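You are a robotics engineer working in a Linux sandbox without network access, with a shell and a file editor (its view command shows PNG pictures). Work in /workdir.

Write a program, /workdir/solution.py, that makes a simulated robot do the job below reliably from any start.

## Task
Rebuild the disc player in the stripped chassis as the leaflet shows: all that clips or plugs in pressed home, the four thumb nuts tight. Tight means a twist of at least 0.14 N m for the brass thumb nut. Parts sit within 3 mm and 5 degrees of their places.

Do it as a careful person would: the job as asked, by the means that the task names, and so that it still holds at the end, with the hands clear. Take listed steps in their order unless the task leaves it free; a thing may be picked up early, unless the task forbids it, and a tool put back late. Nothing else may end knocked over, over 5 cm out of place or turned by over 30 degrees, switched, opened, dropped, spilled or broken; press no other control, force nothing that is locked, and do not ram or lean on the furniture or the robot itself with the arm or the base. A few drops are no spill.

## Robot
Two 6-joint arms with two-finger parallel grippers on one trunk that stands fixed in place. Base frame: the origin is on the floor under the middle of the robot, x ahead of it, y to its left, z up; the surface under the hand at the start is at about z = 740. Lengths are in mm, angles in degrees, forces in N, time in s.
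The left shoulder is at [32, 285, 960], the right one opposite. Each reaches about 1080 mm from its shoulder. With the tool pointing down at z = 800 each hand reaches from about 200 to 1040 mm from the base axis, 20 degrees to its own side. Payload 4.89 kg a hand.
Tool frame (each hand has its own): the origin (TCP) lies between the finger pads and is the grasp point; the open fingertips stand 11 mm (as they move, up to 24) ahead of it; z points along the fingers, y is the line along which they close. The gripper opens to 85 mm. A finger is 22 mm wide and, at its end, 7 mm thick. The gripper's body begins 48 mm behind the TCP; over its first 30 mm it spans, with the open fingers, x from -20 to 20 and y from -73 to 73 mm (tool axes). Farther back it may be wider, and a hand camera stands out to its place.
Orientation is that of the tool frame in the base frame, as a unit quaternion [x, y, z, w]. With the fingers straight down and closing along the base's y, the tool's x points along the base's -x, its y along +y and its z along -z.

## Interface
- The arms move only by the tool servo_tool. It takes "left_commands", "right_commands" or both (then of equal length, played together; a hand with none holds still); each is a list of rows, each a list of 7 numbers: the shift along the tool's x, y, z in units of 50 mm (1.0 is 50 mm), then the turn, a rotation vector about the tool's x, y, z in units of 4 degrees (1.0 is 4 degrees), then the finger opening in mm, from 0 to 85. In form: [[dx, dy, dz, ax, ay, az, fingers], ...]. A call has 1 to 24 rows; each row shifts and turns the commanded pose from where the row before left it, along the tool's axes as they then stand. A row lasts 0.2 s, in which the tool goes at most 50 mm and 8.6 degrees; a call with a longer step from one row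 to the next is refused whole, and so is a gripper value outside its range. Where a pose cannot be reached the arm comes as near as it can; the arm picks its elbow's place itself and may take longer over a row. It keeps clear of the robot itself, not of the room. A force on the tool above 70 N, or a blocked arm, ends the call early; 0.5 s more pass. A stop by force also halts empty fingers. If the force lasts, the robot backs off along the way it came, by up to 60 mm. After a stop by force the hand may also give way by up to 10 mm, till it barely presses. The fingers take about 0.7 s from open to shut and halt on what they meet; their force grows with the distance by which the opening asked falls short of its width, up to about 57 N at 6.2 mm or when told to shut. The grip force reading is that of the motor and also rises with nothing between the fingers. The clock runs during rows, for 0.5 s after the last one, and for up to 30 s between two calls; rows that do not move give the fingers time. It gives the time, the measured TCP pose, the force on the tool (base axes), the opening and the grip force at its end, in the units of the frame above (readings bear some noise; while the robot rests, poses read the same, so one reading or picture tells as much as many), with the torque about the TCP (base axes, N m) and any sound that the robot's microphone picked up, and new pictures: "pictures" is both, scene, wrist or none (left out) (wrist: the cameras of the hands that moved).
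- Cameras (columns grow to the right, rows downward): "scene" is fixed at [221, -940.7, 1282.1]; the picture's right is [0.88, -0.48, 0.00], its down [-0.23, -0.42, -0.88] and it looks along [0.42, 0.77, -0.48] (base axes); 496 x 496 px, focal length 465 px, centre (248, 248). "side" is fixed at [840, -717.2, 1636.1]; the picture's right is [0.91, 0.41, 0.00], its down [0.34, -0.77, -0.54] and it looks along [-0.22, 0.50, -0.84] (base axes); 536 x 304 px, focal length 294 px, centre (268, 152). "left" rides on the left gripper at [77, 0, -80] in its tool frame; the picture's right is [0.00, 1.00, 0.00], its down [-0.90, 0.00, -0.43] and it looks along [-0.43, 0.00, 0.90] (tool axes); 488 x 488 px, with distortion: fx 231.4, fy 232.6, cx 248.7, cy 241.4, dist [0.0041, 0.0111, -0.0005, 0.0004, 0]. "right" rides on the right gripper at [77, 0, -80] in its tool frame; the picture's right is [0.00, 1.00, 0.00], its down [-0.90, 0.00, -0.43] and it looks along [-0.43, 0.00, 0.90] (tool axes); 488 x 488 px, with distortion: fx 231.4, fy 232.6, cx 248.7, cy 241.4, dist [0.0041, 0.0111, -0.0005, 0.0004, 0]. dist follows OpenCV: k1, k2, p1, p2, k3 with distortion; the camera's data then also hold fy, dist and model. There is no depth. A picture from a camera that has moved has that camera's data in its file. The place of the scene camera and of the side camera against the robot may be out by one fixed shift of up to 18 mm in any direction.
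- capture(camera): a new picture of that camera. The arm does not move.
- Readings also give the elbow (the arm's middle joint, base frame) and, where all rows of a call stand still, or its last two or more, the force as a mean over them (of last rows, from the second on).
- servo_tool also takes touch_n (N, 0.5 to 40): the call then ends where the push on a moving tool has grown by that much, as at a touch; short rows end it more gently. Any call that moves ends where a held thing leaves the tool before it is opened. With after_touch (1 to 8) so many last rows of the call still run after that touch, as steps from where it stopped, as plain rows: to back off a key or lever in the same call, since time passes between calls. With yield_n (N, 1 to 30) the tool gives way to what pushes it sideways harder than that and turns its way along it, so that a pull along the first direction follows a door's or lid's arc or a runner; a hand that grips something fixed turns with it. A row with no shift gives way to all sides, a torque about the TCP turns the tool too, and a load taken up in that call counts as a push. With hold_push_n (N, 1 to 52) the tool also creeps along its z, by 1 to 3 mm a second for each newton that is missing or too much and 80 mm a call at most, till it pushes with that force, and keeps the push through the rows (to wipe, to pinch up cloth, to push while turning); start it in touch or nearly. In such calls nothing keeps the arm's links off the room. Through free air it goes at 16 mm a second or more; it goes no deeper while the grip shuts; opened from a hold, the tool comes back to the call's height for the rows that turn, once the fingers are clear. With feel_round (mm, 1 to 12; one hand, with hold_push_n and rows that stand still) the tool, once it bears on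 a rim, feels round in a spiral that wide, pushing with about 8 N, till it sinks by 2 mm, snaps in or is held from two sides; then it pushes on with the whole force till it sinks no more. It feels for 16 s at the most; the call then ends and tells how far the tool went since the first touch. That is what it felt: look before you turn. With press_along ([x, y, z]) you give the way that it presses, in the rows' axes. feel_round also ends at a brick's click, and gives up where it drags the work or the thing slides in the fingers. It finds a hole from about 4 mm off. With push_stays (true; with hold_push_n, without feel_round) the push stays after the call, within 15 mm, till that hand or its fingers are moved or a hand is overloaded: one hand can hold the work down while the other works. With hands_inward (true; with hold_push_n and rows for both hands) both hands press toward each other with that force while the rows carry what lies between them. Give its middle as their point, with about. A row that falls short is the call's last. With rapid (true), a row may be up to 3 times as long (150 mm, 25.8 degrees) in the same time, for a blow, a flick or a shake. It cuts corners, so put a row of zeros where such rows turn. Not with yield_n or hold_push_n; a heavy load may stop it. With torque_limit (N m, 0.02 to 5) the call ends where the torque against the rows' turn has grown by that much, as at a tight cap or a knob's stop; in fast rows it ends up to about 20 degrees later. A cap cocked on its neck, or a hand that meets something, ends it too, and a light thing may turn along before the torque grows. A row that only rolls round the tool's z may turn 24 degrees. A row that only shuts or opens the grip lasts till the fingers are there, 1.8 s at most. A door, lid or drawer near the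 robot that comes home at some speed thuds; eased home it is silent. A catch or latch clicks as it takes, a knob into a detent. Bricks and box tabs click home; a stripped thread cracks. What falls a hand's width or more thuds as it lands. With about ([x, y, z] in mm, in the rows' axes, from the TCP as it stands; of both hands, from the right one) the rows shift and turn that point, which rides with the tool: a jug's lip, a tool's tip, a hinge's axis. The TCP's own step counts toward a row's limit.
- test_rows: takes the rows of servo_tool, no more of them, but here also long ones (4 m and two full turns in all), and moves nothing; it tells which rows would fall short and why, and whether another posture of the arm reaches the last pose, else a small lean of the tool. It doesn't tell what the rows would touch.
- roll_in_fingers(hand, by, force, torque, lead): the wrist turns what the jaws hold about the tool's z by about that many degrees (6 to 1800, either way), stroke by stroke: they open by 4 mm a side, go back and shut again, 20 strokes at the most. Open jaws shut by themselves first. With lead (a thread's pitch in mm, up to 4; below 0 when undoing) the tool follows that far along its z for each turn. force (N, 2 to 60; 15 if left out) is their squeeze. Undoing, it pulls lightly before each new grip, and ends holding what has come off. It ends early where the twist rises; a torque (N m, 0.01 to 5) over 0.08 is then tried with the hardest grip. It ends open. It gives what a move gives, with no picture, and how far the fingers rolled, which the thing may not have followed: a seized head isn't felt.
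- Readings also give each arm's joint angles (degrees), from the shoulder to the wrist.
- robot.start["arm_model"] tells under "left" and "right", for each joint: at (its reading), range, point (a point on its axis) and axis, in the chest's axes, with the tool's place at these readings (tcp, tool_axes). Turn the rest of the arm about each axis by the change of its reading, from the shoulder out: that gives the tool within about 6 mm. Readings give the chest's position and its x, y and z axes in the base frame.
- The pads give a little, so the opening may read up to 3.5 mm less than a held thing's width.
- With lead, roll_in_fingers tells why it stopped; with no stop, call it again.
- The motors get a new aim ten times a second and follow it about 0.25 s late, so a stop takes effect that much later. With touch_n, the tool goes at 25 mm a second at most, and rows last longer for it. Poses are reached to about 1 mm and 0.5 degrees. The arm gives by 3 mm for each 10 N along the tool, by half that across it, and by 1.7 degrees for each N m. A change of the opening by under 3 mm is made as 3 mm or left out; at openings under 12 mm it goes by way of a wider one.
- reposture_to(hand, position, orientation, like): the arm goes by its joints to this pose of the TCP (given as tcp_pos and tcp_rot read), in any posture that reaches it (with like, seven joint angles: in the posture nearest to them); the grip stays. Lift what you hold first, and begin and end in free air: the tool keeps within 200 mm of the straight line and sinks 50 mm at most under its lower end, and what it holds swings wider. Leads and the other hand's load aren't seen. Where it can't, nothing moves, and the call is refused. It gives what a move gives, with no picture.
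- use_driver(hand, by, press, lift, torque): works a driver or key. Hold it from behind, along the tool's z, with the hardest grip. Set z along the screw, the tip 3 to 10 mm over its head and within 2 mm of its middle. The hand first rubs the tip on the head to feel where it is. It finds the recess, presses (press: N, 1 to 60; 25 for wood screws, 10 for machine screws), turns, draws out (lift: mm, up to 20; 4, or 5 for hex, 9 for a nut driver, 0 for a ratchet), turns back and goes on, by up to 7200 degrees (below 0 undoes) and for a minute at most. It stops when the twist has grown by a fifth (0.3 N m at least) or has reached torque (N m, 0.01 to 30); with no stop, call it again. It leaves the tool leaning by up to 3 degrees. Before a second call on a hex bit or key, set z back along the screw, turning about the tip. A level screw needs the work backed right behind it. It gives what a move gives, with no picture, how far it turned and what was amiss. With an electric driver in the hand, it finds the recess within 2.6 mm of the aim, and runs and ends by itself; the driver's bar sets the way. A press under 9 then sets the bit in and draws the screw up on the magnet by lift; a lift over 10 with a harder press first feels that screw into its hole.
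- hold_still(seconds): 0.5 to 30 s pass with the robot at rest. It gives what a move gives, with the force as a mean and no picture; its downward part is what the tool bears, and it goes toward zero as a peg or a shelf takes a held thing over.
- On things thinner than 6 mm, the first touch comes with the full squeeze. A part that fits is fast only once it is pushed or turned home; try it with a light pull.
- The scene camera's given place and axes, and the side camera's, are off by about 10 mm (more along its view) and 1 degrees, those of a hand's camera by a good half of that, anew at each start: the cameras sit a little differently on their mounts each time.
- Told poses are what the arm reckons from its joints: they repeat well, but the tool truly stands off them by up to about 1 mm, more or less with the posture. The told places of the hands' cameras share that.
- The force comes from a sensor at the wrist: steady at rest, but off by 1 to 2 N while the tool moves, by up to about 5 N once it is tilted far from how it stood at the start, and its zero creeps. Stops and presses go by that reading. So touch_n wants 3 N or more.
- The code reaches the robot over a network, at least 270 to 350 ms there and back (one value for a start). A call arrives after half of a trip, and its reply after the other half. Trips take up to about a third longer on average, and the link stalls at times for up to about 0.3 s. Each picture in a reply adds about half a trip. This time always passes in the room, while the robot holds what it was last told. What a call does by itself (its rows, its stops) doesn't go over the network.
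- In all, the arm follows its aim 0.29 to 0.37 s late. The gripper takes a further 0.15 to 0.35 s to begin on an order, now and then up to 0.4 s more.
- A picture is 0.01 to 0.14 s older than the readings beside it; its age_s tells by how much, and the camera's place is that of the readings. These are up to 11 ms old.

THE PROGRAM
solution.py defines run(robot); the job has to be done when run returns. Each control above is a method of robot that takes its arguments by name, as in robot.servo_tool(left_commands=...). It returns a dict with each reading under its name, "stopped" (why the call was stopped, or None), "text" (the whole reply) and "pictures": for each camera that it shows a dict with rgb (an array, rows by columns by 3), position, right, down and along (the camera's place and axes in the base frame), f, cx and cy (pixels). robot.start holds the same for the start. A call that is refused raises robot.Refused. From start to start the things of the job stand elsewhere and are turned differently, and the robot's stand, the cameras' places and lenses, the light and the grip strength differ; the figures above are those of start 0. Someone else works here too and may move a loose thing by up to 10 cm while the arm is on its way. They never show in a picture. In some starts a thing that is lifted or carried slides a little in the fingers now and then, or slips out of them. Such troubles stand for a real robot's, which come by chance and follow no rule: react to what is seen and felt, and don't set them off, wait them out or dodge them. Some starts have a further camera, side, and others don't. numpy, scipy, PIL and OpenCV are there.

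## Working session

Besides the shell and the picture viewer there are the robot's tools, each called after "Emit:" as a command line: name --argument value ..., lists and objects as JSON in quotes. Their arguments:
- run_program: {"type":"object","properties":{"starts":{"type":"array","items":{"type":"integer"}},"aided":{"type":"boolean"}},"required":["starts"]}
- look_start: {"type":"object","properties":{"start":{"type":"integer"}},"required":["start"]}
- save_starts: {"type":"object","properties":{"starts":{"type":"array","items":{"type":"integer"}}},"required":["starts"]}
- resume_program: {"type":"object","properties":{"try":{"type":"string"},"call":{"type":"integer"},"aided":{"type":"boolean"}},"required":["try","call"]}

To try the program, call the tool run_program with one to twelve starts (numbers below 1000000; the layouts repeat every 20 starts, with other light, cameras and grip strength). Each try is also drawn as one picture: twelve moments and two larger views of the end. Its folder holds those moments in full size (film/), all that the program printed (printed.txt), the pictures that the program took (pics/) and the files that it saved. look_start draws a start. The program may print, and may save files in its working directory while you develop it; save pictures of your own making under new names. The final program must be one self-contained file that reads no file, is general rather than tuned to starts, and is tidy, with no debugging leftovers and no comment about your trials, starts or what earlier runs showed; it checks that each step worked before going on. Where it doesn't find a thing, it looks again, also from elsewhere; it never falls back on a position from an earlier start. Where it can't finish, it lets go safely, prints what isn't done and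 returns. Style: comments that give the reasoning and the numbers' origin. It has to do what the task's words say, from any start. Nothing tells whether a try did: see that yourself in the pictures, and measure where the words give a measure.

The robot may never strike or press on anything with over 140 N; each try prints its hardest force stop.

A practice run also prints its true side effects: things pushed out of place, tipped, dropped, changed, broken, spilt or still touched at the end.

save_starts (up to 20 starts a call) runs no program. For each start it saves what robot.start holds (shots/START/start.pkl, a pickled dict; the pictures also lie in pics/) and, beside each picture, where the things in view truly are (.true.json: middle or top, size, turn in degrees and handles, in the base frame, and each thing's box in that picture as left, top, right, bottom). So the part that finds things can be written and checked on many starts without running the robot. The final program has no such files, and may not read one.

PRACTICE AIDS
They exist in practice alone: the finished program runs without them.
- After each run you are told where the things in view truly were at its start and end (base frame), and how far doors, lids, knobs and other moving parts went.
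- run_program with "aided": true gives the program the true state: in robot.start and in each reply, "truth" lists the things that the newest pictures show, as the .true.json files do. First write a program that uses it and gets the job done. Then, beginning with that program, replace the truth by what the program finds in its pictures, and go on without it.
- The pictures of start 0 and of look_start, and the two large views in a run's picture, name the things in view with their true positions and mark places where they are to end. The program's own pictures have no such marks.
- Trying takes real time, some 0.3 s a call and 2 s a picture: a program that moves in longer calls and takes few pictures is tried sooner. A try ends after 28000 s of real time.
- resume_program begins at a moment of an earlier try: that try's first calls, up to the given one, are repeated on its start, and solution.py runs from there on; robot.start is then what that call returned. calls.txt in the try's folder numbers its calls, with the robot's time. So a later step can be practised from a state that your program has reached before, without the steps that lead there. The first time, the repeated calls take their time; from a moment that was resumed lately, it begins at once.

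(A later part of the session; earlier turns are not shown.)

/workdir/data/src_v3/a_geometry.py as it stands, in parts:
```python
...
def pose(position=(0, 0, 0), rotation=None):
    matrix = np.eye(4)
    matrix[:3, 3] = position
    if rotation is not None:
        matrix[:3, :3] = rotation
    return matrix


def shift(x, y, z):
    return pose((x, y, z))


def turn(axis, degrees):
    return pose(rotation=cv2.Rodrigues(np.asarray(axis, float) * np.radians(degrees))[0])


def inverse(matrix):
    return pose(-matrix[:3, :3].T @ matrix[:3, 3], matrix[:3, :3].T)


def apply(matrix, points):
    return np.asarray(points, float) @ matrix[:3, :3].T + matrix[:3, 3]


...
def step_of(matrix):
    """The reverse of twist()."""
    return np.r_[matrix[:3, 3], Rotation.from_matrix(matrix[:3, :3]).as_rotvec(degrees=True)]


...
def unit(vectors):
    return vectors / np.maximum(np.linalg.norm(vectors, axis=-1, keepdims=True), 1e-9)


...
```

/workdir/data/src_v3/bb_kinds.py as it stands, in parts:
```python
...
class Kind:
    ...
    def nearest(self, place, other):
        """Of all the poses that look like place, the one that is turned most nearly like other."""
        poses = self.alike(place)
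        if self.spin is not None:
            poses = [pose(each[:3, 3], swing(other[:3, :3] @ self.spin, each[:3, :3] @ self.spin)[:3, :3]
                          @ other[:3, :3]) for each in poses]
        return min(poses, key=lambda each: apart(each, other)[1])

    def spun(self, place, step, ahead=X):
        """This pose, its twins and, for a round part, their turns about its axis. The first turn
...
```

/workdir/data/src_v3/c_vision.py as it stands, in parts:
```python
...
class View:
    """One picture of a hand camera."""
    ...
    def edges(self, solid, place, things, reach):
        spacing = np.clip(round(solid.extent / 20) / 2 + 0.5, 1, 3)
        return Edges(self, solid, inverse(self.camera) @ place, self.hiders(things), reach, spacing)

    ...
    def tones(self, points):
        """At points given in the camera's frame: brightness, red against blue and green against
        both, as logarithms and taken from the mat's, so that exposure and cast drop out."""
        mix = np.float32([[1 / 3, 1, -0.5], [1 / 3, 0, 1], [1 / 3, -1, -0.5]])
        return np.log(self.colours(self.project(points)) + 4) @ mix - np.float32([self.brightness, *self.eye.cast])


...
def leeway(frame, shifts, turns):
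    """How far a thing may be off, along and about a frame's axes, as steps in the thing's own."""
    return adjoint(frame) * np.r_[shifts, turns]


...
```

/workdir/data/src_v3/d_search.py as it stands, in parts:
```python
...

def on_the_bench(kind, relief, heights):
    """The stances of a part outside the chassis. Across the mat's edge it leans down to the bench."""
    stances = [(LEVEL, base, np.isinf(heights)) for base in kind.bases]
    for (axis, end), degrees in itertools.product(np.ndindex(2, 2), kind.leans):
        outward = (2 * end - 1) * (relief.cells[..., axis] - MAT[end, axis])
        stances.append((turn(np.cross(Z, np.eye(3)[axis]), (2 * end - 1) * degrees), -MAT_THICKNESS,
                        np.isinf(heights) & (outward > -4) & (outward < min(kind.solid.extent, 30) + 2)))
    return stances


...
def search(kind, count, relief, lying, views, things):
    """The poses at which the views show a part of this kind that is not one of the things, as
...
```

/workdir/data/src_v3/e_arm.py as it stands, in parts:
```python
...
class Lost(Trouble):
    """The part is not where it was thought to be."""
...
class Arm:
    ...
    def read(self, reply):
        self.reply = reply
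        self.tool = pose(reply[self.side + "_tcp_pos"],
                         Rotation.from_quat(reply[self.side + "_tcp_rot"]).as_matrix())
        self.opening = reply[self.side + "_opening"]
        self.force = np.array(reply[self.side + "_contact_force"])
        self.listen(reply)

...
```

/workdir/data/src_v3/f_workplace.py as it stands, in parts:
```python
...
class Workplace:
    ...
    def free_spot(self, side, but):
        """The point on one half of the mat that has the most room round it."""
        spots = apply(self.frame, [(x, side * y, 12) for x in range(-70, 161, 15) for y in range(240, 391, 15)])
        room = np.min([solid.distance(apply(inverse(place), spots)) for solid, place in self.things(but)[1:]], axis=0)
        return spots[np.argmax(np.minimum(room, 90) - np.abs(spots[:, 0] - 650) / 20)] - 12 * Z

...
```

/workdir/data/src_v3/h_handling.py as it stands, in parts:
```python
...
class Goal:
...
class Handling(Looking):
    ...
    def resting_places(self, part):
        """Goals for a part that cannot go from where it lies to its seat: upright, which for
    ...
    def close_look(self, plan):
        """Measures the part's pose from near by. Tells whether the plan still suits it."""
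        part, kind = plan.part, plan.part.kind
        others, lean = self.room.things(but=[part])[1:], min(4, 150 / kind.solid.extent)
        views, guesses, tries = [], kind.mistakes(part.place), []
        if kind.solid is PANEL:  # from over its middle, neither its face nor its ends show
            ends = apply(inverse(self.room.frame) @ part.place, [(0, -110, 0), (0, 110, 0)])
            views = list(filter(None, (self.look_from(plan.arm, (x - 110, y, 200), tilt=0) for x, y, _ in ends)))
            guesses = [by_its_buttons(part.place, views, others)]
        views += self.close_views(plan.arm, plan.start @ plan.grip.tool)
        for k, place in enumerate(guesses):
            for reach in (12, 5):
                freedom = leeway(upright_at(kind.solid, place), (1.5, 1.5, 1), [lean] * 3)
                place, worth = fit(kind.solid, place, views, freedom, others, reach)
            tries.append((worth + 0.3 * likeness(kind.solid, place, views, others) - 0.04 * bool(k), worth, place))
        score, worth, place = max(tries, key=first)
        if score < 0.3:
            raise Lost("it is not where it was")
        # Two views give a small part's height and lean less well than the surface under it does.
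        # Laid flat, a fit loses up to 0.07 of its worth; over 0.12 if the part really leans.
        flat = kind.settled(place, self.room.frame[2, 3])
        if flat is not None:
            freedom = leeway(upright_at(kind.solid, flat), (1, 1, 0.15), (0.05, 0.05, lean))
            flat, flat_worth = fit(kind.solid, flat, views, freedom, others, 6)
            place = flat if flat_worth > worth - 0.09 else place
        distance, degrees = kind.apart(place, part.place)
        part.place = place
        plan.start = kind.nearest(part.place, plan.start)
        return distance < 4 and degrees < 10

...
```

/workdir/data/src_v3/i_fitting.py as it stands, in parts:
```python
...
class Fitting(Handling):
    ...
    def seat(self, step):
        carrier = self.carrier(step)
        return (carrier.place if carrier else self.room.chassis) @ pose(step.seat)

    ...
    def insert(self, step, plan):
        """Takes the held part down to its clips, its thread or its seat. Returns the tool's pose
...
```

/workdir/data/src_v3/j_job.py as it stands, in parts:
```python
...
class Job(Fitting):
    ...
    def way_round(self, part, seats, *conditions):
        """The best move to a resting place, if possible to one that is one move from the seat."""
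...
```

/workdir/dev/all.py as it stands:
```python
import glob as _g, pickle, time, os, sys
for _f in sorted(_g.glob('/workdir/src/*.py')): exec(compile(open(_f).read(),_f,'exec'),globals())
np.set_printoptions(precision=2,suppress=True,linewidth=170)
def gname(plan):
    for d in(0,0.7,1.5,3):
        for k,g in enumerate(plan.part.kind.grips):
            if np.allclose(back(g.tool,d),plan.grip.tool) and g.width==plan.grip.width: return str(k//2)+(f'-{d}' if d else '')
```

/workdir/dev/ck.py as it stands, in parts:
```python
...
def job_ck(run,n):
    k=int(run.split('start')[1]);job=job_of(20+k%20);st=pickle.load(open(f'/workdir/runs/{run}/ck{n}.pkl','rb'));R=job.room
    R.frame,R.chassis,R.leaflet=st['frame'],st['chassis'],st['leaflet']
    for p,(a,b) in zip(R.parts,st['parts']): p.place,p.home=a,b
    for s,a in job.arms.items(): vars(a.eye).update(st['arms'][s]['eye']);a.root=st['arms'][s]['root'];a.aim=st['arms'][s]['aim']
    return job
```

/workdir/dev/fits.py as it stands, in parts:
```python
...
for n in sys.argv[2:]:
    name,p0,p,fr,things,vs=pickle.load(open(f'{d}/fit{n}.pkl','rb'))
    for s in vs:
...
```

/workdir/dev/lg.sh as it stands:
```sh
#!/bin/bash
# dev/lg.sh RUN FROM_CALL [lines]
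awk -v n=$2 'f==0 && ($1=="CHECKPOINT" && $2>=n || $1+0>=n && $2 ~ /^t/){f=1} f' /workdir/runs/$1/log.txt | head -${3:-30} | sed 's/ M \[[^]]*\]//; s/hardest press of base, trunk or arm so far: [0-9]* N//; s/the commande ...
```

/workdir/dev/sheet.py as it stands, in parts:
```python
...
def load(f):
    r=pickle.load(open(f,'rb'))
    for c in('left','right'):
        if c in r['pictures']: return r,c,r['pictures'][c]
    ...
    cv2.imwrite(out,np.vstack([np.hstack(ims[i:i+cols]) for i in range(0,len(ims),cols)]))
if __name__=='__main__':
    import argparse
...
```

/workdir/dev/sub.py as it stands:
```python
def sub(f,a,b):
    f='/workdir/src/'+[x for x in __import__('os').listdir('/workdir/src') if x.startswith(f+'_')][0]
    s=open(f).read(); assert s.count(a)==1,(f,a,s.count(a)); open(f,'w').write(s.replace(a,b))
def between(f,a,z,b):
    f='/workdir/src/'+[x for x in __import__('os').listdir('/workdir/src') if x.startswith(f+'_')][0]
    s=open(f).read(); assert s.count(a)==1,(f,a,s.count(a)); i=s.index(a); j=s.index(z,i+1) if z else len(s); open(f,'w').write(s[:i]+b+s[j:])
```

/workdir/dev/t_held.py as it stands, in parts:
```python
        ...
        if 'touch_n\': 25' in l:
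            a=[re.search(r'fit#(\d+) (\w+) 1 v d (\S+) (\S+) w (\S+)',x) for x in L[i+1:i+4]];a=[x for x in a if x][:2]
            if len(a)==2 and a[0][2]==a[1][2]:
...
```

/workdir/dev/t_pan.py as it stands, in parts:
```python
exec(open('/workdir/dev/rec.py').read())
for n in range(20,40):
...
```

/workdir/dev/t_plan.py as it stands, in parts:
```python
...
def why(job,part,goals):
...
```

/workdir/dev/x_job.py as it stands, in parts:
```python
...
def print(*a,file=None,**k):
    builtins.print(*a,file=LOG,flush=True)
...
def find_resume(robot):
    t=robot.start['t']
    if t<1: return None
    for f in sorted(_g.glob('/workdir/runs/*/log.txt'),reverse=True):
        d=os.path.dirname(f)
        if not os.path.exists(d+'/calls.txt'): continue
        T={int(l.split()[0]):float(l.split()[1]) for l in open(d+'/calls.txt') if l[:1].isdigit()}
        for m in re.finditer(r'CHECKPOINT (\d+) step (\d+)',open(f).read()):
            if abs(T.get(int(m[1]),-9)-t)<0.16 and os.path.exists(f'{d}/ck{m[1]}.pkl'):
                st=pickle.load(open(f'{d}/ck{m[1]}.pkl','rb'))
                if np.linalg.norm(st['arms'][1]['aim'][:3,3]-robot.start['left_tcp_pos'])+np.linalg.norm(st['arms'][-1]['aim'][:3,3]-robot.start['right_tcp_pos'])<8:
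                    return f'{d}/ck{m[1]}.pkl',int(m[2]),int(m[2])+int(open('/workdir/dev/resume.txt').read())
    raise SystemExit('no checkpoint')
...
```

```bash
cd /workdir && cat dev/rec.py | head -30; cat dev/ck.py; cat > dev/t_nut.py <<'E'
exec(open('/workdir/dev/rec.py').read())
import re,glob
def loadfit(d,n):
    name,p0,p,fr,things,vs=pickle.load(open(f'{d}/fit{n}.pkl','rb'));views=[]
    for s in vs:
        v=View.__new__(View);vars(v).update(s);e=Eye(None);vars(e).update(s['eye']);v.eye=e;v.rgb=cv2.imdecode(s['rgb'],1);v.smooth=cv2.GaussianBlur(v.rgb.astype(np.uint16)*256,(0,0),0.6);views.append(v)
    return p0,p,[(globals()[a],b) for a,b in things if a],views
def cases():
    for d in sorted(glob.glob('/workdir/runs/0[23]*_start*')):
        if not os.path.exists(d+'/log.txt'): continue
        T=open(d+'/log.txt').read()
        for m in re.finditer(r'((?:    fit#\d+ NUT [2] v[^\n]*\n)+)   seen (\w+) (\S+) z(\S+) (?:truth-belief (\S+))?',T):
            ns=re.findall(r'fit#(\d+)',m[1])
            if len(ns)>=4 and os.path.exists(f'{d}/fit{ns[1]}.pkl'): yield d,ns,m[3],m[4],m[5]
FLIP=shift(0,0,8.1)@turn(X,180)@shift(0,0,-8.1)
def dark(place,views,things):
    disc=np.array([(r*np.cos(a),r*np.sin(a)) for r in (0.8,1.8) for a in np.arange(8)*np.pi/4]);out=[]
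    for v in views:
        local=inverse(v.camera)@place;facing=-unit(local[:3,3])@local[:3,2]
        seen=apply(local,np.insert(disc,2,12.7 if facing>0 else 0,axis=1));out.append(-v.tones(seen)[:,0].mean())
    return np.mean(out)
def boss(place,views,things):
    tot=0
    for v in views:
        e=v.edges(NUT,place,things,4)
        if len(e):
            w=e.nearest(np.zeros(len(e)),1.2)[1];k=np.linalg.norm(e.points[:,:2],axis=1)<7;tot+=(w[k]-0.2).sum()
    return tot
if __name__=='__main__':
  up=[]
  for d,ns,pos,z,tb in cases():
    _,p,things,views=loadfit(d,ns[1]);_,q,_,_=loadfit(d,ns[3])
    row=(dark(p,views,things)-dark(p@FLIP,views,things),boss(p,views,things)-boss(p@FLIP,views,things))
    if p[2,2]>0.9 and row[0]>0.15 and row[1]>5: up.append(row);continue
    print(d[-11:],ns[1],pos,np.round(p[:3,2],1),z,tb,'dark %.2f boss %.1f'%row)
  print(len(up),np.min(up,0),np.median(up,0))
E
time python dev/t_nut.py
```

```text
exec(open('/workdir/dev/all.py').read())
def recording(n):
    D=pickle.load(open(f'/workdir/data/s{n}.pkl','rb'));E={};V={'left':[],'right':[]}
    for tag,h,p,g,T in D['log']:
        if h not in E: E[h]=Eye(inverse(T)@told_place(p))
        v=View(p,E[h],g);v.tag=tag;v.T=T;V[h].append(v)
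    f=f'/workdir/data/cal{n}.pkl'
    if os.path.exists(f):
        c=pickle.load(open(f,'rb'));D['frame']=c['frame']
        for h in E: E[h].mount=c[h];find_cast(E[h],V[h],D['frame'])
    return D,E,V
def overlay(v,items,k=1.,gain=1.4,crop=None,size=None):
    """items: (solid, world pose[, things])"""
    P=[]
    for it in items:
        e=v.edges(it[0],it[1],it[2] if len(it)>2 else (),2) if it[1] is not None else Edges(v,it[0],inverse(v.eye.on_tool),[],2,1)
        if len(e): P.append(e.pixels)
    P=np.vstack(P) if P else np.zeros((0,2))
    lo,hi=np.array([0,0]),np.array([488,488])
    if crop and len(P): lo=np.maximum(P.min(0)-crop,0).astype(int);hi=np.minimum(P.max(0)+crop,487).astype(int)
    if size: k=size/(hi-lo).max()
    im=cv2.resize(np.ascontiguousarray(v.rgb[lo[1]:hi[1],lo[0]:hi[0],::-1]),None,fx=k,fy=k,interpolation=cv2.INTER_CUBIC);im=(255*(im/255.)**(1/gain)).astype(np.uint8)
    for p in (P-lo+.5)*k-.5: cv2.circle(im,tuple(np.rint(p*8).astype(int).tolist()),5,(255,0,255),-1,cv2.LINE_AA,3)
    return np.ascontiguousarray(im[::-1,::-1])
def pack(ims,out='/workdir/view/a.png',W=1800):
    x=y=h=0;pos=[]
    for im in ims:
        if x+im.shape[1]>W: x=0;y+=h+4;h=0
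        pos.append((x,y));x+=im.shape[1]+4;h=max(h,im.shape[0])
    o=np.zeros((y+h,max(x+im.shape[1] for im,(x,y) in zip(ims,pos)),3),np.uint8)
import sys;A=sys.argv[1:];sys.argv=sys.argv[:1]
exec(open('/workdir/dev/t_plan.py').read())
def job_ck(run,n):
    k=int(run.split('start')[1]);job=job_of(20+k%20);st=pickle.load(open(f'/workdir/runs/{run}/ck{n}.pkl','rb'));R=job.room
    R.frame,R.chassis,R.leaflet=st['frame'],st['chassis'],st['leaflet']
    for p,(a,b) in zip(R.parts,st['parts']): p.place,p.home=a,b
    for s,a in job.arms.items(): vars(a.eye).update(st['arms'][s]['eye']);a.root=st['arms'][s]['root'];a.aim=st['arms'][s]['aim']
    return job
021_start41 129 [-124.0,-420.5,1.2] [-0.7  0.   0.7] [-0.7,0.0,0.7] [187.8,372.6,39.4] dark 0.78 boss 36.0
028_start48 172 [31.4,-450.5,1.5] [-0. -1.  0.] [-0.0,-1.0,-0.0] [-0.2,0.4,0.0] dark 0.59 boss 32.8
028_start53 166 [-168.3,-454.8,1.7] [-0.3 -1.   0. ] [-0.3,-1.0,0.0] [0.1,-0.0,0.2] dark 0.42 boss 27.3
028_start58 253 [34.9,-452.5,1.5] [ 0.1 -1.   0. ] [0.1,-1.0,-0.0] [-1.3,-0.4,-0.2] dark 0.68 boss 26.0
033_start61 168 [-124.3,-420.6,1.7] [-0.7  0.   0.7] [-0.7,0.0,0.7] [187.4,372.5,38.9] dark 0.72 boss 37.8
033_start78 167 [33.5,-455.4,1.7] [-0.1  1.  -0. ] [-0.1,1.0,-0.0] [-0.8,3.1,-0.1] dark -1.15 boss -12.1
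033_start78 175 [6.7,-390.1,3.9] [-0.  0.  1.] [-0.0,0.0,1.0] [0.2,-0.1,2.6] dark -0.38 boss -28.3
95 [ 0.23 26.57] [ 0.38 32.23]
real	0m3.565s
user	0m3.862s
sys	0m0.171s
```

```bash
cd /workdir && python - <<'E'
exec(open('dev/sub.py').read())
sub('d','''def on_the_bench(''','''def by_its_hole(place, views):
    """A nut's wheel fits the pictures either way round. Its dark hole tells where the boss is,
    since the hole's mouth stands 3.5 mm off the wheel on that side."""
    disc = [apply(turn(Z, degrees), radius * X) for radius in (0.8, 1.8) for degrees in range(0, 360, 45)]

    def brightness(place):
        total = 0
        for view in views:
            local = inverse(view.camera) @ place
            mouth = NUT.size[2] * (local[:3, 3] @ local[:3, 2] < 0)
            total += view.tones(apply(local, disc + mouth * Z))[:, 0].sum()
        return total

    wheel = pose(NUT.middle[0])
    return min((place, place @ wheel @ turn(X, 180) @ inverse(wheel)), key=brightness)


def on_the_bench(''')
sub('h','''            raise Lost("it is not where it was")
        # Two views''','''            raise Lost("it is not where it was")
        if kind.solid is NUT:
            place = by_its_hole(place, views)
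        # Two views''')
E
W=170 dev/lg.sh 033_start64 221 400 | grep "PLAN\|seen" | head -8; cat dev/t_plan.py
```

```text
PLAN damper 7.5 left open 28 grip 8 -> mat from [-102.9,447.7,0.0] z[-0.0,-1.0,0.1]
   seen True [-102.8,448.8,-0.2] z[0.0,-1.0,0.0] truth-belief [0.0,-0.3,0.3]
PLAN damper 6.8 left open 28 grip 5 -> mat from [125.0,360.0,7.8] z[1.0,-0.0,-0.0]
   seen True [123.8,360.6,7.8] z[1.0,0.0,0.0] truth-belief [-0.8,0.1,0.3]
PLAN damper 6.8 left open 28 grip 5 -> mat from [125.0,360.0,7.8] z[1.0,-0.0,-0.0]
   seen True [124.7,360.3,7.8] z[1.0,0.0,0.0] truth-belief [-0.7,0.4,0.2]
PLAN damper 6.8 left open 28 grip 5 -> mat from [125.0,360.0,7.8] z[1.0,-0.0,-0.0]
   seen True [124.7,359.2,7.8] z[1.0,0.0,0.0] truth-belief [-0.7,0.5,0.3]
exec(open('/workdir/dev/rec.py').read())
class Fake: pass
def job_of(n):
    D=pickle.load(open(f'/workdir/data/s{n}.pkl','rb'));c=pickle.load(open(f'/workdir/data/cal{n}.pkl','rb'));r=Fake();r.start=dict(D['start']);r.start['text']=''
    fake=dict(position=[0,0,0],right=[1,0,0],down=[0,1,0],along=[0,0,1]);r.start['pictures']=dict(left=fake,right=fake)
    job=Job(r);R=job.room;R.frame=R.chassis=c['frame']
    for name,s,p in pickle.load(open(f'/workdir/data/det{n}.pkl','rb')):
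        f=KINDS[name].settled(p,R.frame[2,3]);next(q for q in R.parts if q.kind.name==name and q.place is None).place=p if f is None else f
    lf=pickle.load(open('/workdir/data/leaf.pkl','rb'));R.leaflet=lf.get(n,R.leaflet)
    R.parts[17].place=R.frame@shift(157,40,0)
    return job
def dry(job,plan):
    R=job.room;arm=plan.arm;K=plan.part.kind;tool=plan.start@plan.grip.tool;hold=inverse(plan.grip.tool);msg=''
    park=shift(400,arm.sign*330,1000)@DOWN;things=R.things();at=park;n=0
    for options in ([(-60, 0, -55), (0, 55, -50), (0, -55, -50), (-30, 0, -70), (0, 0, -80)],[(0, 0, -30), (0, 0, -40)]):
        for o in options:
            spot=tool@shift(*o)
            if R.free(arm,spot,85,things,5) and R.route(arm,at,spot,85,things): at=spot;n+=1;break
    if n<2: msg+=f'!look{n}'
    over=moved(plan.goal.place,Z*(K.entry+6 if plan.goal.kind!='mat' else plan.grip.short+15))@plan.grip.tool
    if not R.route(arm,moved(tool,20*Z),over,plan.grip.width,R.things([plan.part]),(K.solid,hold)): msg+='!carry'
    plan.part.place=plan.goal.place
    if not R.route(arm,back(moved(plan.goal.place@plan.grip.tool,plan.grip.short*Z),30),park,plan.grip.width+5,R.things()): msg+='!leave'
    return msg
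def why(job,part,goals):
    from collections import Counter
    R=job.room;K=part.kind;things=R.things([part]);names={id(v):k for k,v in globals().items() if isinstance(v,Solid)}
    def blk(arm,tool,w,sl):
        if tool[2,2]>=STEEPEST: return None
        if arm.joints(tool) is None or arm.joints(back(tool,45)) is None: return 'reach'
        if not R.reaches(arm,tool) or not R.reaches(arm,back(tool,30)): return 'arm'
        g=[(min(gap(t,o,[th],4) for t,o in ([(moved(tool,1.7*Z),w),(moved(tool,1.7*Z),min(85,w+2*sl))] if th[0] is GROUND else [(back(tool,d),min(85,w+2*sl)) for d in(0,12,30)]))-(th[0] is GROUND),names[id(th[0])]) for th in things];m=min(g)
        return 'ok' if m[0]>=0 else f'{m[1]}{m[0]:.0f}'
    for k,g in enumerate(K.grips):
        if k%2: continue
        a=Counter(blk(arm,s@gg.tool,g.width,2.5) for arm in [job.arms[1 if (inverse(R.frame)@part.place)[1,3]>0 else -1]] for gg in K.grips[k:k+2] for s in (K.spun(part.place,15) if K.spin is not None else [part.place]));a.pop(None,0)
        b=Counter(blk(arm,moved(o.place@gg.tool,g.short*Z),g.width,2) for arm in [job.arms[1 if (inverse(R.frame)@part.place)[1,3]>0 else -1]] for gg in K.grips[k:k+2] for o in goals if g.seats or o.kind!='seat');b.pop(None,0)
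        if a: print('    grip',k//2,dict(a.most_common(5)),'ok' in a,'->',dict(b.most_common(4)))
if __name__=='__main__':
  for n in map(int,sys.argv[1:]):
    job=job_of(n);line='';t0=time.time()
    for step in STEPS:
        chain=[]
        for _ in range(4):
            plan=job.choose(step,())
            if not plan:
                p=next(p for p in job.room.parts if p.kind.name==step.name and not p.home);L=inverse(job.room.frame)@p.place
                if os.environ.get('W'): print('  ',step.name);why(job,p,[Goal(g,0,'seat') for g in p.kind.spun(job.seat(step),30)]+job.resting_places(p))
                chain.append(f'NONE{apply(L,p.kind.solid.centre).round().astype(int).tolist()}z{L[:3,2].round(1).tolist()}'.replace(' ',''));p.place=job.seat(step);p.home=True;break
            chain.append(f'{plan.arm.side[0]}{gname(plan)}{plan.goal.kind[0]}{plan.cost:.1f}'+dry(job,plan))
            if plan.goal.kind=='seat': plan.part.home=True;break
        if len(chain)>1 or not plan or plan.cost>3 or '!' in chain[0]: line+=f' {step.name.split()[-1][:4] if "board" not in step.name else step.name[:4]}:'+'>'.join(chain)
    print(n-20,f'{time.time()-t0:.0f}s',line,flush=True)
```

```bash
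cd /workdir && grep "CHECKPOINT.*end" runs/033_start64/log.txt runs/033_start70/log.txt; cat > /tmp/a.py <<'E'
exec(open('/workdir/dev/ck.py').read())
job=job_ck('033_start64',int(A[0]));R=job.room;F=inverse(R.frame)
for p in R.parts:
    if not p.home and p.place is not None and (F@p.place)[1,3]>0: print(p.kind.name,apply(F@p.place,p.kind.solid.centre).round(),(F@p.place)[:3,2].round(1))
step=STEPS[8];seats=[Goal(g,0,'seat') for g in KINDS['damper'].spun(job.seat(step),30)]
for p in [p for p in R.parts if p.kind.name=='damper' and not p.home]:
    print(apply(F,R.free_spot(1,[p])))
    goals=[g for g in job.resting_places(p) if g.cost==0];why(job,p,goals)
    for sh in (0,.7,1.5,3):
        pl=job.way_round(p,seats,(),sh);print(sh,pl and (pl.cost,gname(pl),pl.goal.cost))
E
python /tmp/a.py $(grep "CHECKPOINT.*end" runs/033_start64/log.txt | cut -d' ' -f2)
```

```text
runs/033_start64/log.txt:CHECKPOINT 379 end real 1269 cpu 150
runs/033_start70/log.txt:CHECKPOINT 124 end real 587 cpu 72
damper [105. 447.   2.] [0.  0.6 0.8]
damper [125. 360.   8.] [ 1. -0. -0.]
drive [-28. 284.  16.] [ 0. -0.  1.]
front panel [157.  38.  24.] [-0.  0.  1.]
[110. 270.   0.]
    grip 0 {'arm': 46, 'reach': 2} False -> {'reach': 26, 'ok': 22}
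    grip 1 {'arm': 46, 'reach': 2} False -> {'reach': 26, 'ok': 22}
    grip 2 {'arm': 46, 'reach': 2} False -> {'reach': 26, 'ok': 22}
    grip 3 {'arm': 46, 'reach': 2} False -> {'ok': 32, 'reach': 16}
    grip 4 {'arm': 45, 'reach': 3} False -> {'ok': 32, 'reach': 16}
    grip 5 {'GROUND-4': 6, 'GROUND-14': 4, 'GROUND-22': 4, 'GROUND-5': 4, 'GROUND-10': 2} False -> {}
    grip 6 {'ok': 3, 'GROUND-10': 3, 'GROUND-19': 2, 'arm': 2, 'GROUND-1': 2} True -> {}
    grip 7 {'arm': 13, 'GROUND-3': 4, 'reach': 3, 'GROUND-0': 2, 'GROUND-2': 2} False -> {'reach': 19, 'ok': 8, 'arm': 4, 'CHASSIS-6': 3}
    grip 8 {'GROUND-5': 6, 'GROUND-7': 4, 'GROUND-10': 4, 'arm': 2, 'reach': 2} False -> {}
    grip 9 {'GROUND-7': 4, 'GROUND-9': 4, 'GROUND-12': 4, 'GROUND-5': 2, 'arm': 2} False -> {}
    grip 10 {'GROUND-9': 8, 'GROUND-7': 4, 'DAMPER-10': 4, 'GROUND-8': 2, 'reach': 2} False -> {}
    grip 11 {'GROUND-7': 9, 'DAMPER-10': 2, 'arm': 2, 'reach': 2, 'GROUND-11': 2} False -> {}
    grip 12 {'GROUND-7': 9, 'DAMPER-9': 2, 'GROUND-11': 2, 'reach': 2, 'arm': 2} False -> {}
    grip 13 {'GROUND-5': 10, 'arm': 4, 'DRIVE-7': 4, 'reach': 2} False -> {}
    grip 14 {'GROUND-5': 11, 'GROUND-6': 3, 'arm': 2, 'reach': 2, 'DRIVE-8': 2} False -> {}
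    grip 15 {'GROUND-5': 11, 'GROUND-6': 3, 'DRIVE-8': 2, 'reach': 2, 'arm': 2} False -> {}
0 (np.float64(8.965923364233277), '6', 6)
0.7 (np.float64(2.2495163837686287), '7-0.7', 0)
1.5 (np.float64(2.1942904414495006), '7-1.5', 0)
3 (np.float64(2.1988702441376775), '7-3', 0)
[125. 360.   0.]
    grip 5 {'arm': 12, 'GROUND-5': 8, 'ok': 6, 'reach': 6, 'GROUND-4': 4} True -> {}
    grip 6 {'arm': 14, 'ok': 6, 'GROUND-5': 6, 'reach': 6, 'GROUND-4': 4} True -> {}
    grip 7 {'reach': 17, 'arm': 4, 'GROUND-5': 2, 'DRIVE-3': 1, 'GROUND-2': 1} False -> {'reach': 19, 'ok': 10, 'arm': 10, 'DRIVE-4': 2}
    grip 8 {'arm': 11, 'reach': 10, 'GROUND-5': 6, 'GROUND-2': 5, 'ok': 2} True -> {}
    grip 9 {'arm': 11, 'reach': 10, 'GROUND-5': 6, 'GROUND-2': 5, 'ok': 2} True -> {}
    grip 10 {'ok': 12, 'arm': 12, 'GROUND-1': 4, 'GROUND-3': 4, 'GROUND-4': 2} True -> {}
    grip 11 {'arm': 14, 'ok': 13, 'GROUND-1': 4, 'GROUND-4': 4, 'GROUND-17': 1} True -> {}
    grip 12 {'arm': 14, 'ok': 13, 'GROUND-1': 4, 'GROUND-4': 4, 'GROUND-17': 1} True -> {}
    grip 13 {'ok': 20, 'arm': 12, 'GROUND-1': 2, 'GROUND-19': 2} True -> {}
    grip 14 {'ok': 19, 'arm': 14, 'GROUND-3': 2, 'GROUND-14': 1} True -> {}
    grip 15 {'ok': 19, 'arm': 14, 'GROUND-3': 2, 'GROUND-14': 1} True -> {}
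0 (np.float64(6.822222554492261), '5', 6)
0.7 (np.float64(6.822222554492261), '5-0.7', 6)
1.5 (np.float64(6.822222554492261), '5-1.5', 6)
3 (np.float64(6.822222554492261), '5-3', 6)
```

```bash
cd /workdir && python - <<'E'
import re,glob
for d in sorted(glob.glob('runs/0[123]*')):
    try: L=open(d+'/log.txt').read().split('\n')
    except: continue
    for i,l in enumerate(L):
        if 'left the tool' in l:
            j=max([k for k in range(i+1) if "'touch_n': 25" in L[k]] or [i]);pl=[x for x in L[:i] if x.startswith('PLAN')]
            lr=[x for x in L[i:i+12] if 'look_round' in x]
            g=lambda s:re.search(r't(\d+) \w (\d+)r.*?@ (\S+)',s).groups()
            print(d[5:],pl and pl[-1][5:14],'lift',g(L[j])[2],'+%ds'%(int(g(l)[0])-int(g(L[j])[0])),g(l)[2],re.search(r' r(\d+) the',l)[1]+'/'+g(l)[1],lr and lr[0][14:70])
E
```

```text
016_start11 [] lift [-47.7,432.9,25.8] +0s [-47.7,432.9,25.8] 3/3 []
016_start11 [] lift [-48.1,432.7,45.7] +0s [-48.1,432.7,45.7] 3/3 []
016_start11 [] lift [-55.3,397.7,26.6] +0s [-55.3,397.7,26.6] 3/3 []
016_start11 [] lift [63.1,-47.4,59.7] +0s [63.1,-47.4,59.7] 4/4 []
021_start40 thumb nut lift [-63.5,-335.7,52.8] +2s [-29.8,-301.2,118.4] 7/24 ['[-53.8,-328.4,6.3] z[-0.0,-0.0,1.0]']
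021_start45 thumb nut lift [29.8,-433.9,52.9] +0s [29.8,-433.9,52.9] 4/4 ['[30.0,-434.5,6.5] z[-0.0,-0.0,1.0]']
021_start46 fuse 4.6  lift [225.7,267.2,38.1] +7s [113.7,255.7,39.9] 1/9 ['[87.8,257.9,2.6] z[-0.0,0.0,1.0]']
028_start52 thumb nut lift [-152.9,-421.2,40.9] +1s [-152.8,-421.4,108.9] 4/24 ['[-151.4,-421.7,-1.1] z[-0.0,0.0,1.0]']
028_start52 front pan lift [158.7,14.0,77.6] +1s [139.5,9.5,137.1] 5/16 ['[98.4,6.1,28.3] z[-0.1,-0.0,1.0]']
028_start52 front pan lift [145.4,39.6,75.7] +2s [145.7,39.6,137.4] 4/24 [False]
028_start53 drive 0.8 lift [-30.8,285.3,59.0] +2s [-20.5,258.6,121.4] 6/19 ['[-31.1,285.0,14.9] z[0.0,-0.0,1.0]']
028_start53 thumb nut lift [-163.9,-440.4,40.9] +0s [-163.9,-440.4,40.9] 4/4 ['[-168.4,-454.7,1.8] z[-0.3,-1.0,0.0]']
033_start60 display 7 lift [226.4,-427.9,44.4] +5s [8.8,-386.6,96.2] 3/12 ['[7.3,-390.3,4.8] z[0.5,0.9,-0.0]']
033_start61 thumb nut lift [89.6,-344.0,49.8] +3s [76.8,-200.6,109.7] 12/24 ['[83.5,-239.2,6.8] z[-0.0,-0.0,1.0]']
033_start62 tuner 2.0 lift [81.9,-311.4,75.4] +3s [28.3,-182.6,134.7] 10/12 ['[65.4,-214.1,6.4] z[0.3,-1.0,-0.0]']
033_start70 fuse 2.4  lift [171.9,363.1,46.7] +5s [-6.2,156.3,107.8] 21/24 ['[-9.4,202.3,1.6] z[0.0,-0.0,1.0]']
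033_start78 thumb nut lift [-32.0,-438.1,49.2] +4s [18.2,-233.4,112.2] 15/24 ['[16.6,-275.5,6.5] z[-0.0,-0.0,1.0]']
```

```bash
cd /workdir && for r in 73:373 67:441; do W=260 dev/lg.sh 033_start${r%:*} ${r#*:} 200 | sed -n '/step 17/,$p' | grep -v "2 v d\|4 v d" | sed -n '10,48p' | sed 's/the left tool went since the first touch/went/'; echo; done
```

```text
    fit#192 PANEL 1 v d [0.05,-0.01,-0.01] [-0.1,0.0,0.1] w 0.60
    fit#193 PANEL 1 v d [0.04,-0.03,-0.39] [-0.1,0.0,0.1] w 0.61
    fit#194 PANEL 1 v d [0.04,-0.06,-0.31] [-0.1,0.0,0.1] w 0.61
    fit#195 CHASSIS 1 v d [1.65,0.24,-0.03] [0.0,0.0,-0.2] w 0.38
  387 t1592 l 3r j0 {'touch_n': 6} @ [-91.5,-0.7,115.7] F [0.2,-0.1,-1.7] o 10.0 43.0 
     off seat hover [0.4,0.1,46.7] [0.2,0.1,0.3]
  392 t1599 l 8r j0 {'touch_n': 5} @ [-91.6,-3.1,113.8] F [0.8,0.2,-2.2] o 10.0 42.8 
  393 t1602 l 16r j0 {'touch_n': 4} @ [-91.4,0.7,114.3] F [0.5,-0.7,-1.7] o 10.0 42.3 r10 TOUCH
   wall felt [0.0,-1.5,0.0] F [1.2,0.6,-1.5]
  399 t1611 l 21r j0 {'touch_n': 5} @ [-92.8,-2.0,93.0] F [-0.3,-0.5,-2.0] o 10.0 42.5 r9 TOUCH
  400 t1612 l 4r j0 {'hold_push_n': 10} @ [-92.9,-2.1,76.9] F [-4.1,0.5,-0.3] o 10.0 43.1 
  401 t1630 l 4r j0 {'hold_push_n': 10, 'feel_round': 3} @ [-95.5,-0.7,75.7] F [-2.8,-9.3,5.9] o 10.0 43.6 went: [-2.5, 1.6, -0.2]
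  402 t1631 l 6r j0 {'touch_n': 5} @ [-95.4,-0.6,75.7] F [-0.2,-0.9,0.0] o 10.0 42.8 r3 TOUCH
  403 t1633 l 4r j0 {'hold_push_n': 10} @ [-95.3,-0.7,75.7] F [-1.7,1.1,7.7] o 10.0 43.0 
  404 t1650 l 4r j0 {'hold_push_n': 10, 'feel_round': 3} @ [-98.0,1.8,75.5] F [-14.1,-8.8,5.0] o 10.3 42.9 went: [-2.6, 2.7, -0.2]
  405 t1652 l 6r j0 {'touch_n': 5} @ [-98.0,1.9,75.5] F [-0.3,0.2,-1.8] o 10.3 42.8 r3 TOUCH
  406 t1653 l 4r j0 {'hold_push_n': 10} @ [-98.0,1.8,75.4] F [-2.4,1.3,9.6] o 10.3 42.5 
     off seat sunk False [-5.7,4.2,6.0] [-0.1,-3.2,-1.1]
  408 t1657 l 3r j0 {'touch_n': 12} @ [-92.1,-0.7,127.7] F [0.4,-0.2,-2.3] o 10.0 43.6 
    fit#196 PANEL 1 v d [0.07,-0.02,-0.04] [-0.1,0.0,0.1] w 0.33
    fit#197 PANEL 1 v d [0.05,-0.08,-4.73] [-0.4,0.0,0.2] w 0.59
    fit#198 PANEL 1 v d [0.06,-0.1,-4.63] [-0.4,0.0,0.2] w 0.59
    fit#199 CHASSIS 1 v d [-2.45,0.73,-0.78] [0.0,0.0,-0.3] w 0.36
  409 t1659 l 2r j0 {'touch_n': 6} @ [-94.1,-0.1,119.7] F [0.2,-0.3,-2.2] o 10.0 43.2 
     off seat hover [0.7,-0.4,45.9] [-0.4,0.1,-0.1]
  414 t1666 l 8r j0 {'touch_n': 5} @ [-94.4,-2.0,118.1] F [-0.1,0.4,-1.8] o 10.0 42.7 
  415 t1669 l 16r j0 {'touch_n': 4} @ [-94.4,3.5,118.5] F [0.1,-1.2,-2.1] o 10.0 42.6 r11 TOUCH
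   wall felt [-0.0,-0.1,0.0] F [0.0,0.5,-2.0]
  418 t1676 l 21r j0 {'touch_n': 5} @ [-95.8,0.3,90.8] F [-0.9,0.4,-2.1] o 10.0 42.6 r12 TOUCH
  419 t1677 l 4r j0 {'hold_push_n': 10} @ [-95.8,0.3,75.7] F [-5.5,1.5,2.7] o 10.0 42.6 
  420 t1694 l 4r j0 {'hold_push_n': 10, 'feel_round': 3} @ [-100.5,0.9,75.5] F [-0.4,2.9,5.6] o 10.3 43.0 went: [-4.7, 0.7, -0.2]
  421 t1696 l 4r j0 {'touch_n': 5} @ [-100.4,0.9,75.5] F [-0.1,0.1,-0.4] o 10.3 42.6 r3 TOUCH
  422 t1698 l 4r j0 {'hold_push_n': 10} @ [-100.4,0.9,75.5] F [-3.0,2.0,9.7] o 10.3 42.6 
  423 t1703 l 4r j0 {'hold_push_n': 10, 'feel_round': 3} @ [-99.3,1.0,75.5] F [-0.4,0.8,-0.1] o 10.0 43.0 went: [0.9, -0.1, 0.0] | r4 it sank and bears again, or is held from two sides; the commanded pose is now the measured
  424 t1704 l 4r j0 {'touch_n': 5} @ [-99.3,1.0,75.5] F [0.3,0.2,-0.8] o 10.0 42.7 r3 TOUCH
  425 t1706 l 4r j0 {'hold_push_n': 10} @ [-99.3,1.0,75.5] F [-2.6,1.9,10.0] o 10.0 42.7 
     off seat sunk False [-4.5,0.9,2.2] [0.1,-2.7,-0.4]
  427 t1710 l 3r j0 {'touch_n': 12} @ [-94.4,0.3,131.0] F [0.1,0.3,-2.6] o 10.0 42.8 
    fit#200 PANEL 1 v d [-0.03,-0.02,-0.02] [-0.1,-0.0,-0.1] w 0.61

    fit#214 PANEL 1 v d [-0.16,-0.01,0.0] [-0.0,-0.0,0.3] w 0.64
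    fit#215 PANEL 1 v d [-0.16,-0.17,0.69] [-0.7,-0.0,0.2] w 0.66
    fit#216 PANEL 1 v d [-0.18,-0.02,0.66] [-0.7,-0.0,0.2] w 0.66
    fit#217 CHASSIS 1 v d [-1.02,0.18,-0.21] [0.0,0.0,0.3] w 0.35
  454 t1764 l 3r j0 {'touch_n': 6} @ [-92.9,-5.4,114.5] F [-0.5,-0.1,-0.8] o 9.9 42.8 
     off seat hover [0.1,-0.4,46.5] [-0.1,0.3,-0.0]
  459 t1771 l 8r j0 {'touch_n': 5} @ [-92.7,-7.6,113.2] F [-0.2,-0.2,-0.5] o 9.9 42.5 
  460 t1774 l 16r j0 {'touch_n': 4} @ [-92.9,-4.0,113.4] F [0.0,-0.6,-0.7] o 9.9 43.3 r10 TOUCH
   wall felt [0.0,-1.4,-0.0] F [-0.5,0.3,-0.3]
  464 t1781 l 20r j0 {'touch_n': 5} @ [-94.0,-7.6,95.2] F [-0.3,0.0,-0.3] o 9.9 42.7 r7 TOUCH
  465 t1782 l 4r j0 {'hold_push_n': 10} @ [-93.7,-7.8,92.2] F [-0.2,-1.7,3.8] o 9.9 42.9 
  466 t1787 l 4r j0 {'hold_push_n': 10, 'feel_round': 3} @ [-93.6,-8.1,89.3] F [-0.3,0.7,1.5] o 9.9 42.9 went: [0.0, -0.2, -2.9] | r4 it sank and bears again, or is held from two sides; the commanded pose is now the measured
  467 t1788 l 13r j0 {'touch_n': 5} @ [-93.6,-8.1,89.3] F [0.2,0.0,1.0] o 9.9 43.5 r3 TOUCH
  468 t1790 l 4r j0 {'hold_push_n': 10} @ [-93.6,-8.1,89.3] F [-1.2,1.4,7.3] o 9.9 43.2 
  469 t1796 l 4r j0 {'hold_push_n': 10, 'feel_round': 3} @ [-93.9,-8.1,89.2] F [0.4,-0.3,1.2] o 9.9 42.9 went: [-0.3, 0.0, -0.1] | r4 it sank and bears again, or is held from two sides; the commanded pose is now the measured
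  470 t1798 l 13r j0 {'touch_n': 5} @ [-93.9,-8.1,89.2] F [0.4,-0.9,1.4] o 9.9 42.7 r3 TOUCH
  471 t1799 l 4r j0 {'hold_push_n': 10} @ [-93.9,-8.1,89.2] F [-1.6,1.7,9.8] o 9.9 42.7 
  472 t1805 l 4r j0 {'hold_push_n': 10, 'feel_round': 3} @ [-94.2,-7.9,89.0] F [-0.3,0.0,1.5] o 9.9 42.9 went: [-0.3, 0.0, 0.0] | r4 it sank and bears again, or is held from two sides; the commanded pose is now the measured 
     off seat sunk False [-0.6,-0.8,20.4] [0.3,-1.2,0.3]
  474 t1808 l 2r j0 {'touch_n': 12} @ [-94.0,-5.9,126.0] F [-0.1,-0.4,-1.0] o 9.9 42.7 
    fit#218 PANEL 1 v d [0.09,0.03,0.02] [0.1,0.0,0.1] w 0.47
    fit#219 PANEL 1 v d [0.08,0.7,0.39] [3.2,0.0,0.0] w 0.59
    fit#220 PANEL 1 v d [0.08,0.74,0.28] [3.4,0.1,0.0] w 0.59
    fit#221 CHASSIS 1 v d [-0.97,-0.13,0.02] [-0.0,0.0,0.4] w 0.35
  475 t1810 l 3r j0 {'touch_n': 6} @ [-94.5,-5.7,114.6] F [-0.5,-0.1,-0.8] o 9.9 42.7 
     off seat hover [0.2,-0.2,46.4] [0.2,0.1,0.1]
  476 t1813 l 8r j0 {'touch_n': 5} @ [-94.0,-7.9,112.8] F [0.3,-0.1,-0.8] o 9.9 43.3 
  477 t1816 l 16r j0 {'touch_n': 4} @ [-94.8,-2.9,113.2] F [0.3,-1.4,-0.5] o 9.9 42.7 r11 TOUCH
   wall felt [0.0,-0.5,0.0] F [-0.1,0.2,-0.7]
  482 t1824 l 20r j0 {'touch_n': 5} @ [-94.5,-6.0,95.6] F [-0.3,-0.1,-0.7] o 9.9 42.5 r8 TOUCH
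  483 t1825 l 4r j0 {'hold_push_n': 10} @ [-94.8,-7.2,90.4] F [0.2,-2.9,3.9] o 9.9 42.6 
  484 t1832 l 4r j0 {'hold_push_n': 10, 'feel_round': 3} @ [-94.1,-7.1,88.6] F [-0.9,0.3,0.8] o 10.6 43.2 went: [0.7, 0.1, -1.5] | r4 it sank and bears again, or is held from two sides; the commanded pose is now the measured
  485 t1833 l 13r j0 {'touch_n': 5} @ [-94.2,-7.1,88.7] F [-0.4,0.2,0.5] o 10.6 43.0 r3 TOUCH
  486 t1835 l 4r j0 {'hold_push_n': 10} @ [-94.2,-7.1,88.6] F [-2.5,1.6,8.9] o 10.6 43.1 
  487 t1841 l 4r j0 {'hold_push_n': 10, 'feel_round': 3} @ [-94.8,-6.7,88.6] F [-0.4,-0.4,0.6] o 9.9 43.0 went: [-0.8, 0.3, -0.1] | r4 it sank and bears again, or is held from two sides; the commanded pose is now the measure
  488 t1842 l 13r j0 {'touch_n': 5} @ [-94.8,-6.7,88.6] F [-0.1,0.0,0.5] o 9.9 42.3 r3 TOUCH
  489 t1844 l 4r j0 {'hold_push_n': 10} @ [-94.8,-6.7,88.6] F [-1.9,1.5,9.1] o 9.9 43.0 
     off seat sunk False [-0.1,-0.7,20.4] [0.0,-0.4,-0.3]
  491 t1848 l 2r j0 {'touch_n': 12} @ [-95.1,-5.3,126.9] F [0.1,0.1,-1.1] o 9.9 42.7 
```

```bash
cd /workdir && cat > dev/pn.py <<'E'
import re,glob,sys
K=sys.argv[1]
for d in sys.argv[2:]:
    T=open(f'/workdir/runs/{d}/log.txt').read();m=re.search(rf'CHECKPOINT \d+ step {K} .*?CHECKPOINT',T,re.S)
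    if not m: continue
    out=[];on=0
    for l in m[0].split('\n'):
        if x:=re.search(r'CHASSIS \d v d \[(\S+),(\S+),\S+\] \[\S+,(\S+)\] w (\S+)',l): out.append(f'C({float(x[1]):.1f},{float(x[2]):.1f},{x[3]}d,w{x[4]})');on=1
        elif x:=re.search(r'wall felt \[\S+,(\S+),',l): out.append('wall'+x[1])
        elif x:=re.search(r'sunk (\w)\w+ (\S+) (\S+)',l): out.append(f'SUNK{x[1]}{x[2]}')
        elif x:=re.search(r'seated (\S+)',l): out.append('seen'+x[1])
        elif on and (x:=re.search(r"\{('\w+': \d+.*?)\} @ \[\S+,(\S+)\] F",l)) and ('TOUCH' in l or 'push' in l): out.append(('f' if 'feel' in l else 'p' if 'push' in l else 't')+x[2]+('!' if 'snap' in l else ''))
    print(d[-2:],' '.join(out)[:int(__import__('os').environ.get('W',330))])
E
python dev/pn.py 17 $(ls runs | grep ^033); echo; python dev/pn.py 16 $(ls runs | grep ^033)
```

```text
60 C(-3.4,0.0,-0.3d,w0.39) t116.9 wall0.8 t72.1 SUNKT[0.1,-0.4,-0.4] p72.0 C(0.4,-0.2,-0.1d,w0.41) seen0.0
61 C(-3.4,0.3,0.1d,w0.41) t115.8 wall1.8 t69.8 SUNKT[0.4,-0.4,0.3] p69.8 C(2.8,0.7,-0.2d,w0.18) C(4.7,1.3,-1.0d,w0.23) seen1.0
62 C(0.2,-0.7,-0.5d,w0.48) t113.5 wall1.1 t92.6 p79.6 f69.8 SUNKT[-3.5,-0.1,1.5] p69.8 C(-0.1,0.7,0.2d,w0.26) C(4.0,5.8,0.4d,w0.11) seen1.2
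63 C(0.6,-0.8,-0.4d,w0.45) t114.4 wall2.0 t84.9 p75.9 f70.2 SUNKT[-2.7,1.9,1.0] p70.2 C(0.2,-0.4,-0.1d,w0.35) seen1.7
65 C(-1.6,-0.3,-0.4d,w0.45) t114.1 wall-0.1 t70.0 SUNKT[0.0,0.1,1.0] p70.0 C(1.2,0.6,0.0d,w0.46) seen1.1
66 C(1.5,0.5,-0.2d,w0.57) t112.2 wall-0.5 t77.0 p71.8 f70.4 t70.4 p70.4 f69.8 t69.8 p69.8 SUNKF[-4.7,-1.7,2.6] C(-3.2,0.2,0.2d,w0.47) t113.6 wall-1.8 t83.7 p72.4 f70.0 SUNKT[-2.1,0.4,2.0] p69.5 C(-1.3,-0.1,-0.1d,w0.39) seen1.2
67 C(-1.0,0.2,0.3d,w0.35) t113.4 wall-1.4 t95.2 p92.2 f89.3 t89.3 p89.3 f89.2 t89.2 p89.2 f89.0 SUNKF[-0.6,-0.8,20.4] C(-1.0,-0.1,0.4d,w0.35) t113.2 wall-0.5 t95.6 p90.4 f88.6 t88.7 p88.6 f88.6 t88.6 p88.6 SUNKF[-0.1,-0.7,20.4] C(-1.7,0.1,0.5d,w0.40) t112.1 wall0.2 t74.9 p68.9 SUNKT[-0.9,-0.2,1.7] p68.8 C(-0.6,-0.5,0.4d,w0.53) seen
72 C(-2.0,0.3,-0.0d,w0.55) t113.4 wall-0.9 t69.7 SUNKT[0.4,0.5,0.4] p69.7 C(0.8,0.3,0.3d,w0.51) seen-0.5
73 C(1.6,0.2,-0.2d,w0.38) t114.3 wall-1.5 t93.0 p76.9 f75.7 t75.7 p75.7 f75.5 t75.5 p75.4 SUNKF[-5.7,4.2,6.0] C(-2.5,0.7,-0.3d,w0.36) t118.5 wall-0.1 t90.8 p75.7 f75.5 t75.5 p75.5 f75.5 t75.5 p75.5 SUNKF[-4.5,0.9,2.2] C(-1.1,-0.9,-0.3d,w0.42) t117.8 wall1.5 t95.6 p79.8 f75.2 t75.2 p75.2 f74.9 SUNKT[-9.4,3.2,1.7] p74.9 C(0.5,0.2,0.3

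60 C(0.9,-0.7,0.3d,w0.43) t58.6 p52.7 SUNKT[-1.1,0.5,10.9] C(1.0,0.1,0.1d,w0.50) seen0.2
61 C(1.2,-0.5,0.1d,w0.49) t59.3 p54.9 f39.9 SUNKT[5.3,1.5,-1.5] C(1.3,-1.4,0.3d,w0.56) seen-0.0
62 C(0.8,-0.3,0.2d,w0.42) t58.3 p52.1 SUNKT[-1.0,0.1,11.6] C(0.4,-0.0,0.1d,w0.49) seen-0.2
63 C(1.4,-0.2,0.3d,w0.43) t60.9 p60.4 f44.5 SUNKT[-1.7,0.4,3.8] C(1.2,-0.1,0.2d,w0.55) seen-0.1
65 C(1.3,-0.2,0.2d,w0.39) t59.0 p46.8 SUNKT[-0.9,0.4,6.4] C(0.3,0.1,0.0d,w0.53) seen-0.3
66 C(-0.2,0.2,0.0d,w0.51) t62.6 SUNKT[-0.1,0.3,0.2] p62.5 C(-0.0,0.1,-0.0d,w0.49) seen0.7
67 C(1.3,-0.8,0.2d,w0.44) t59.7 p54.1 f40.7 SUNKT[-1.3,-5.2,0.1] C(0.3,1.0,0.2d,w0.38) seen0.4
72 C(1.6,-0.1,0.1d,w0.50) t59.4 p48.6 SUNKT[-1.1,0.6,7.1] C(0.5,-0.1,0.1d,w0.51) seen-0.5
73 C(0.2,0.2,-0.1d,w0.59) t61.8 p47.1 SUNKT[-0.3,-0.0,6.0] C(-0.2,0.1,0.0d,w0.58) seen-0.9
```

```bash
cd /workdir && cat > /tmp/b.py <<'E'
__name__='x'
exec(open('/workdir/dev/t_nut.py').read())
for d in sorted(glob.glob('/workdir/runs/033_start*')):
    T=open(d+'/log.txt').read();out=[];n0=0
    for m in re.finditer(r'fit#(\d+) CHASSIS 1 v',T):
        name,p0,p,fr,things,vs=pickle.load(open(f'{d}/fit{m[1]}.pkl','rb'))
        if fr[0,0]>2: continue
        p0,p,things,views=loadfit(d,m[1]);step=re.findall(r'step (\d+)',T[:m.start()])[-1]
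        if int(step)<15 and int(m[1])%3: continue
        r=[fit(CHASSIS,p0,views,leeway(LEVEL,(s,s,.3),(.02,.02,s/5)),things,reach) for s,reach in((1,8),(5,24))]
        dd=step_of(inverse(r[0][0])@r[1][0]);n0+=1
        if np.abs(dd[:2]).max()>0.8 or abs(dd[5])>0.15: out.append(f's{step} w{r[0][1]:.2f}/{r[1][1]:.2f} ({dd[0]:.1f},{dd[1]:.1f},{dd[5]:.2f})')
    print(d[-2:],n0,' | '.join(out),flush=True)
E
time python /tmp/b.py
```

```text
60 17 s16 w0.43/0.43 (-0.2,0.1,0.18) | s16 w0.50/0.52 (-0.1,0.1,0.19) | s17 w0.39/0.34 (-0.3,3.3,-0.14) | s17 w0.41/0.39 (1.4,0.7,-0.50)
61 13 s16 w0.56/0.58 (0.1,0.0,0.32) | s17 w0.41/0.41 (-0.1,3.8,0.01) | s17 w0.18/0.23 (1.9,0.6,-0.88)
62 16 s16 w0.42/0.42 (-0.3,0.2,0.18) | s17 w0.48/0.44 (-0.1,0.6,-0.38) | s17 w0.26/0.11 (4.1,5.0,0.15)
63 15 s16 w0.43/0.44 (-0.1,0.1,0.16) | s17 w0.45/0.49 (0.0,3.2,-0.13) | s17 w0.35/0.30 (3.4,-4.0,0.22)
64 7 
65 17 s17 w0.45/0.38 (-0.2,5.4,-0.20) | s17 w0.46/0.46 (-0.0,-2.3,0.00)
66 16 s17 w0.57/0.52 (0.0,-6.8,0.02)
67 18 s16 w0.38/0.52 (-2.7,1.9,2.52) | s17 w0.35/0.53 (-4.4,0.2,1.73) | s17 w0.35/0.48 (-3.2,-0.9,1.29) | s17 w0.40/0.50 (-0.5,-0.5,0.28)
70 3 
72 15 
73 18 s17 w0.36/0.42 (-0.4,-1.5,-0.72) | s17 w0.25/0.24 (3.7,-7.5,-1.28)
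78 9 
real	0m51.276s
user	1m27.421s
sys	0m0.837s
```

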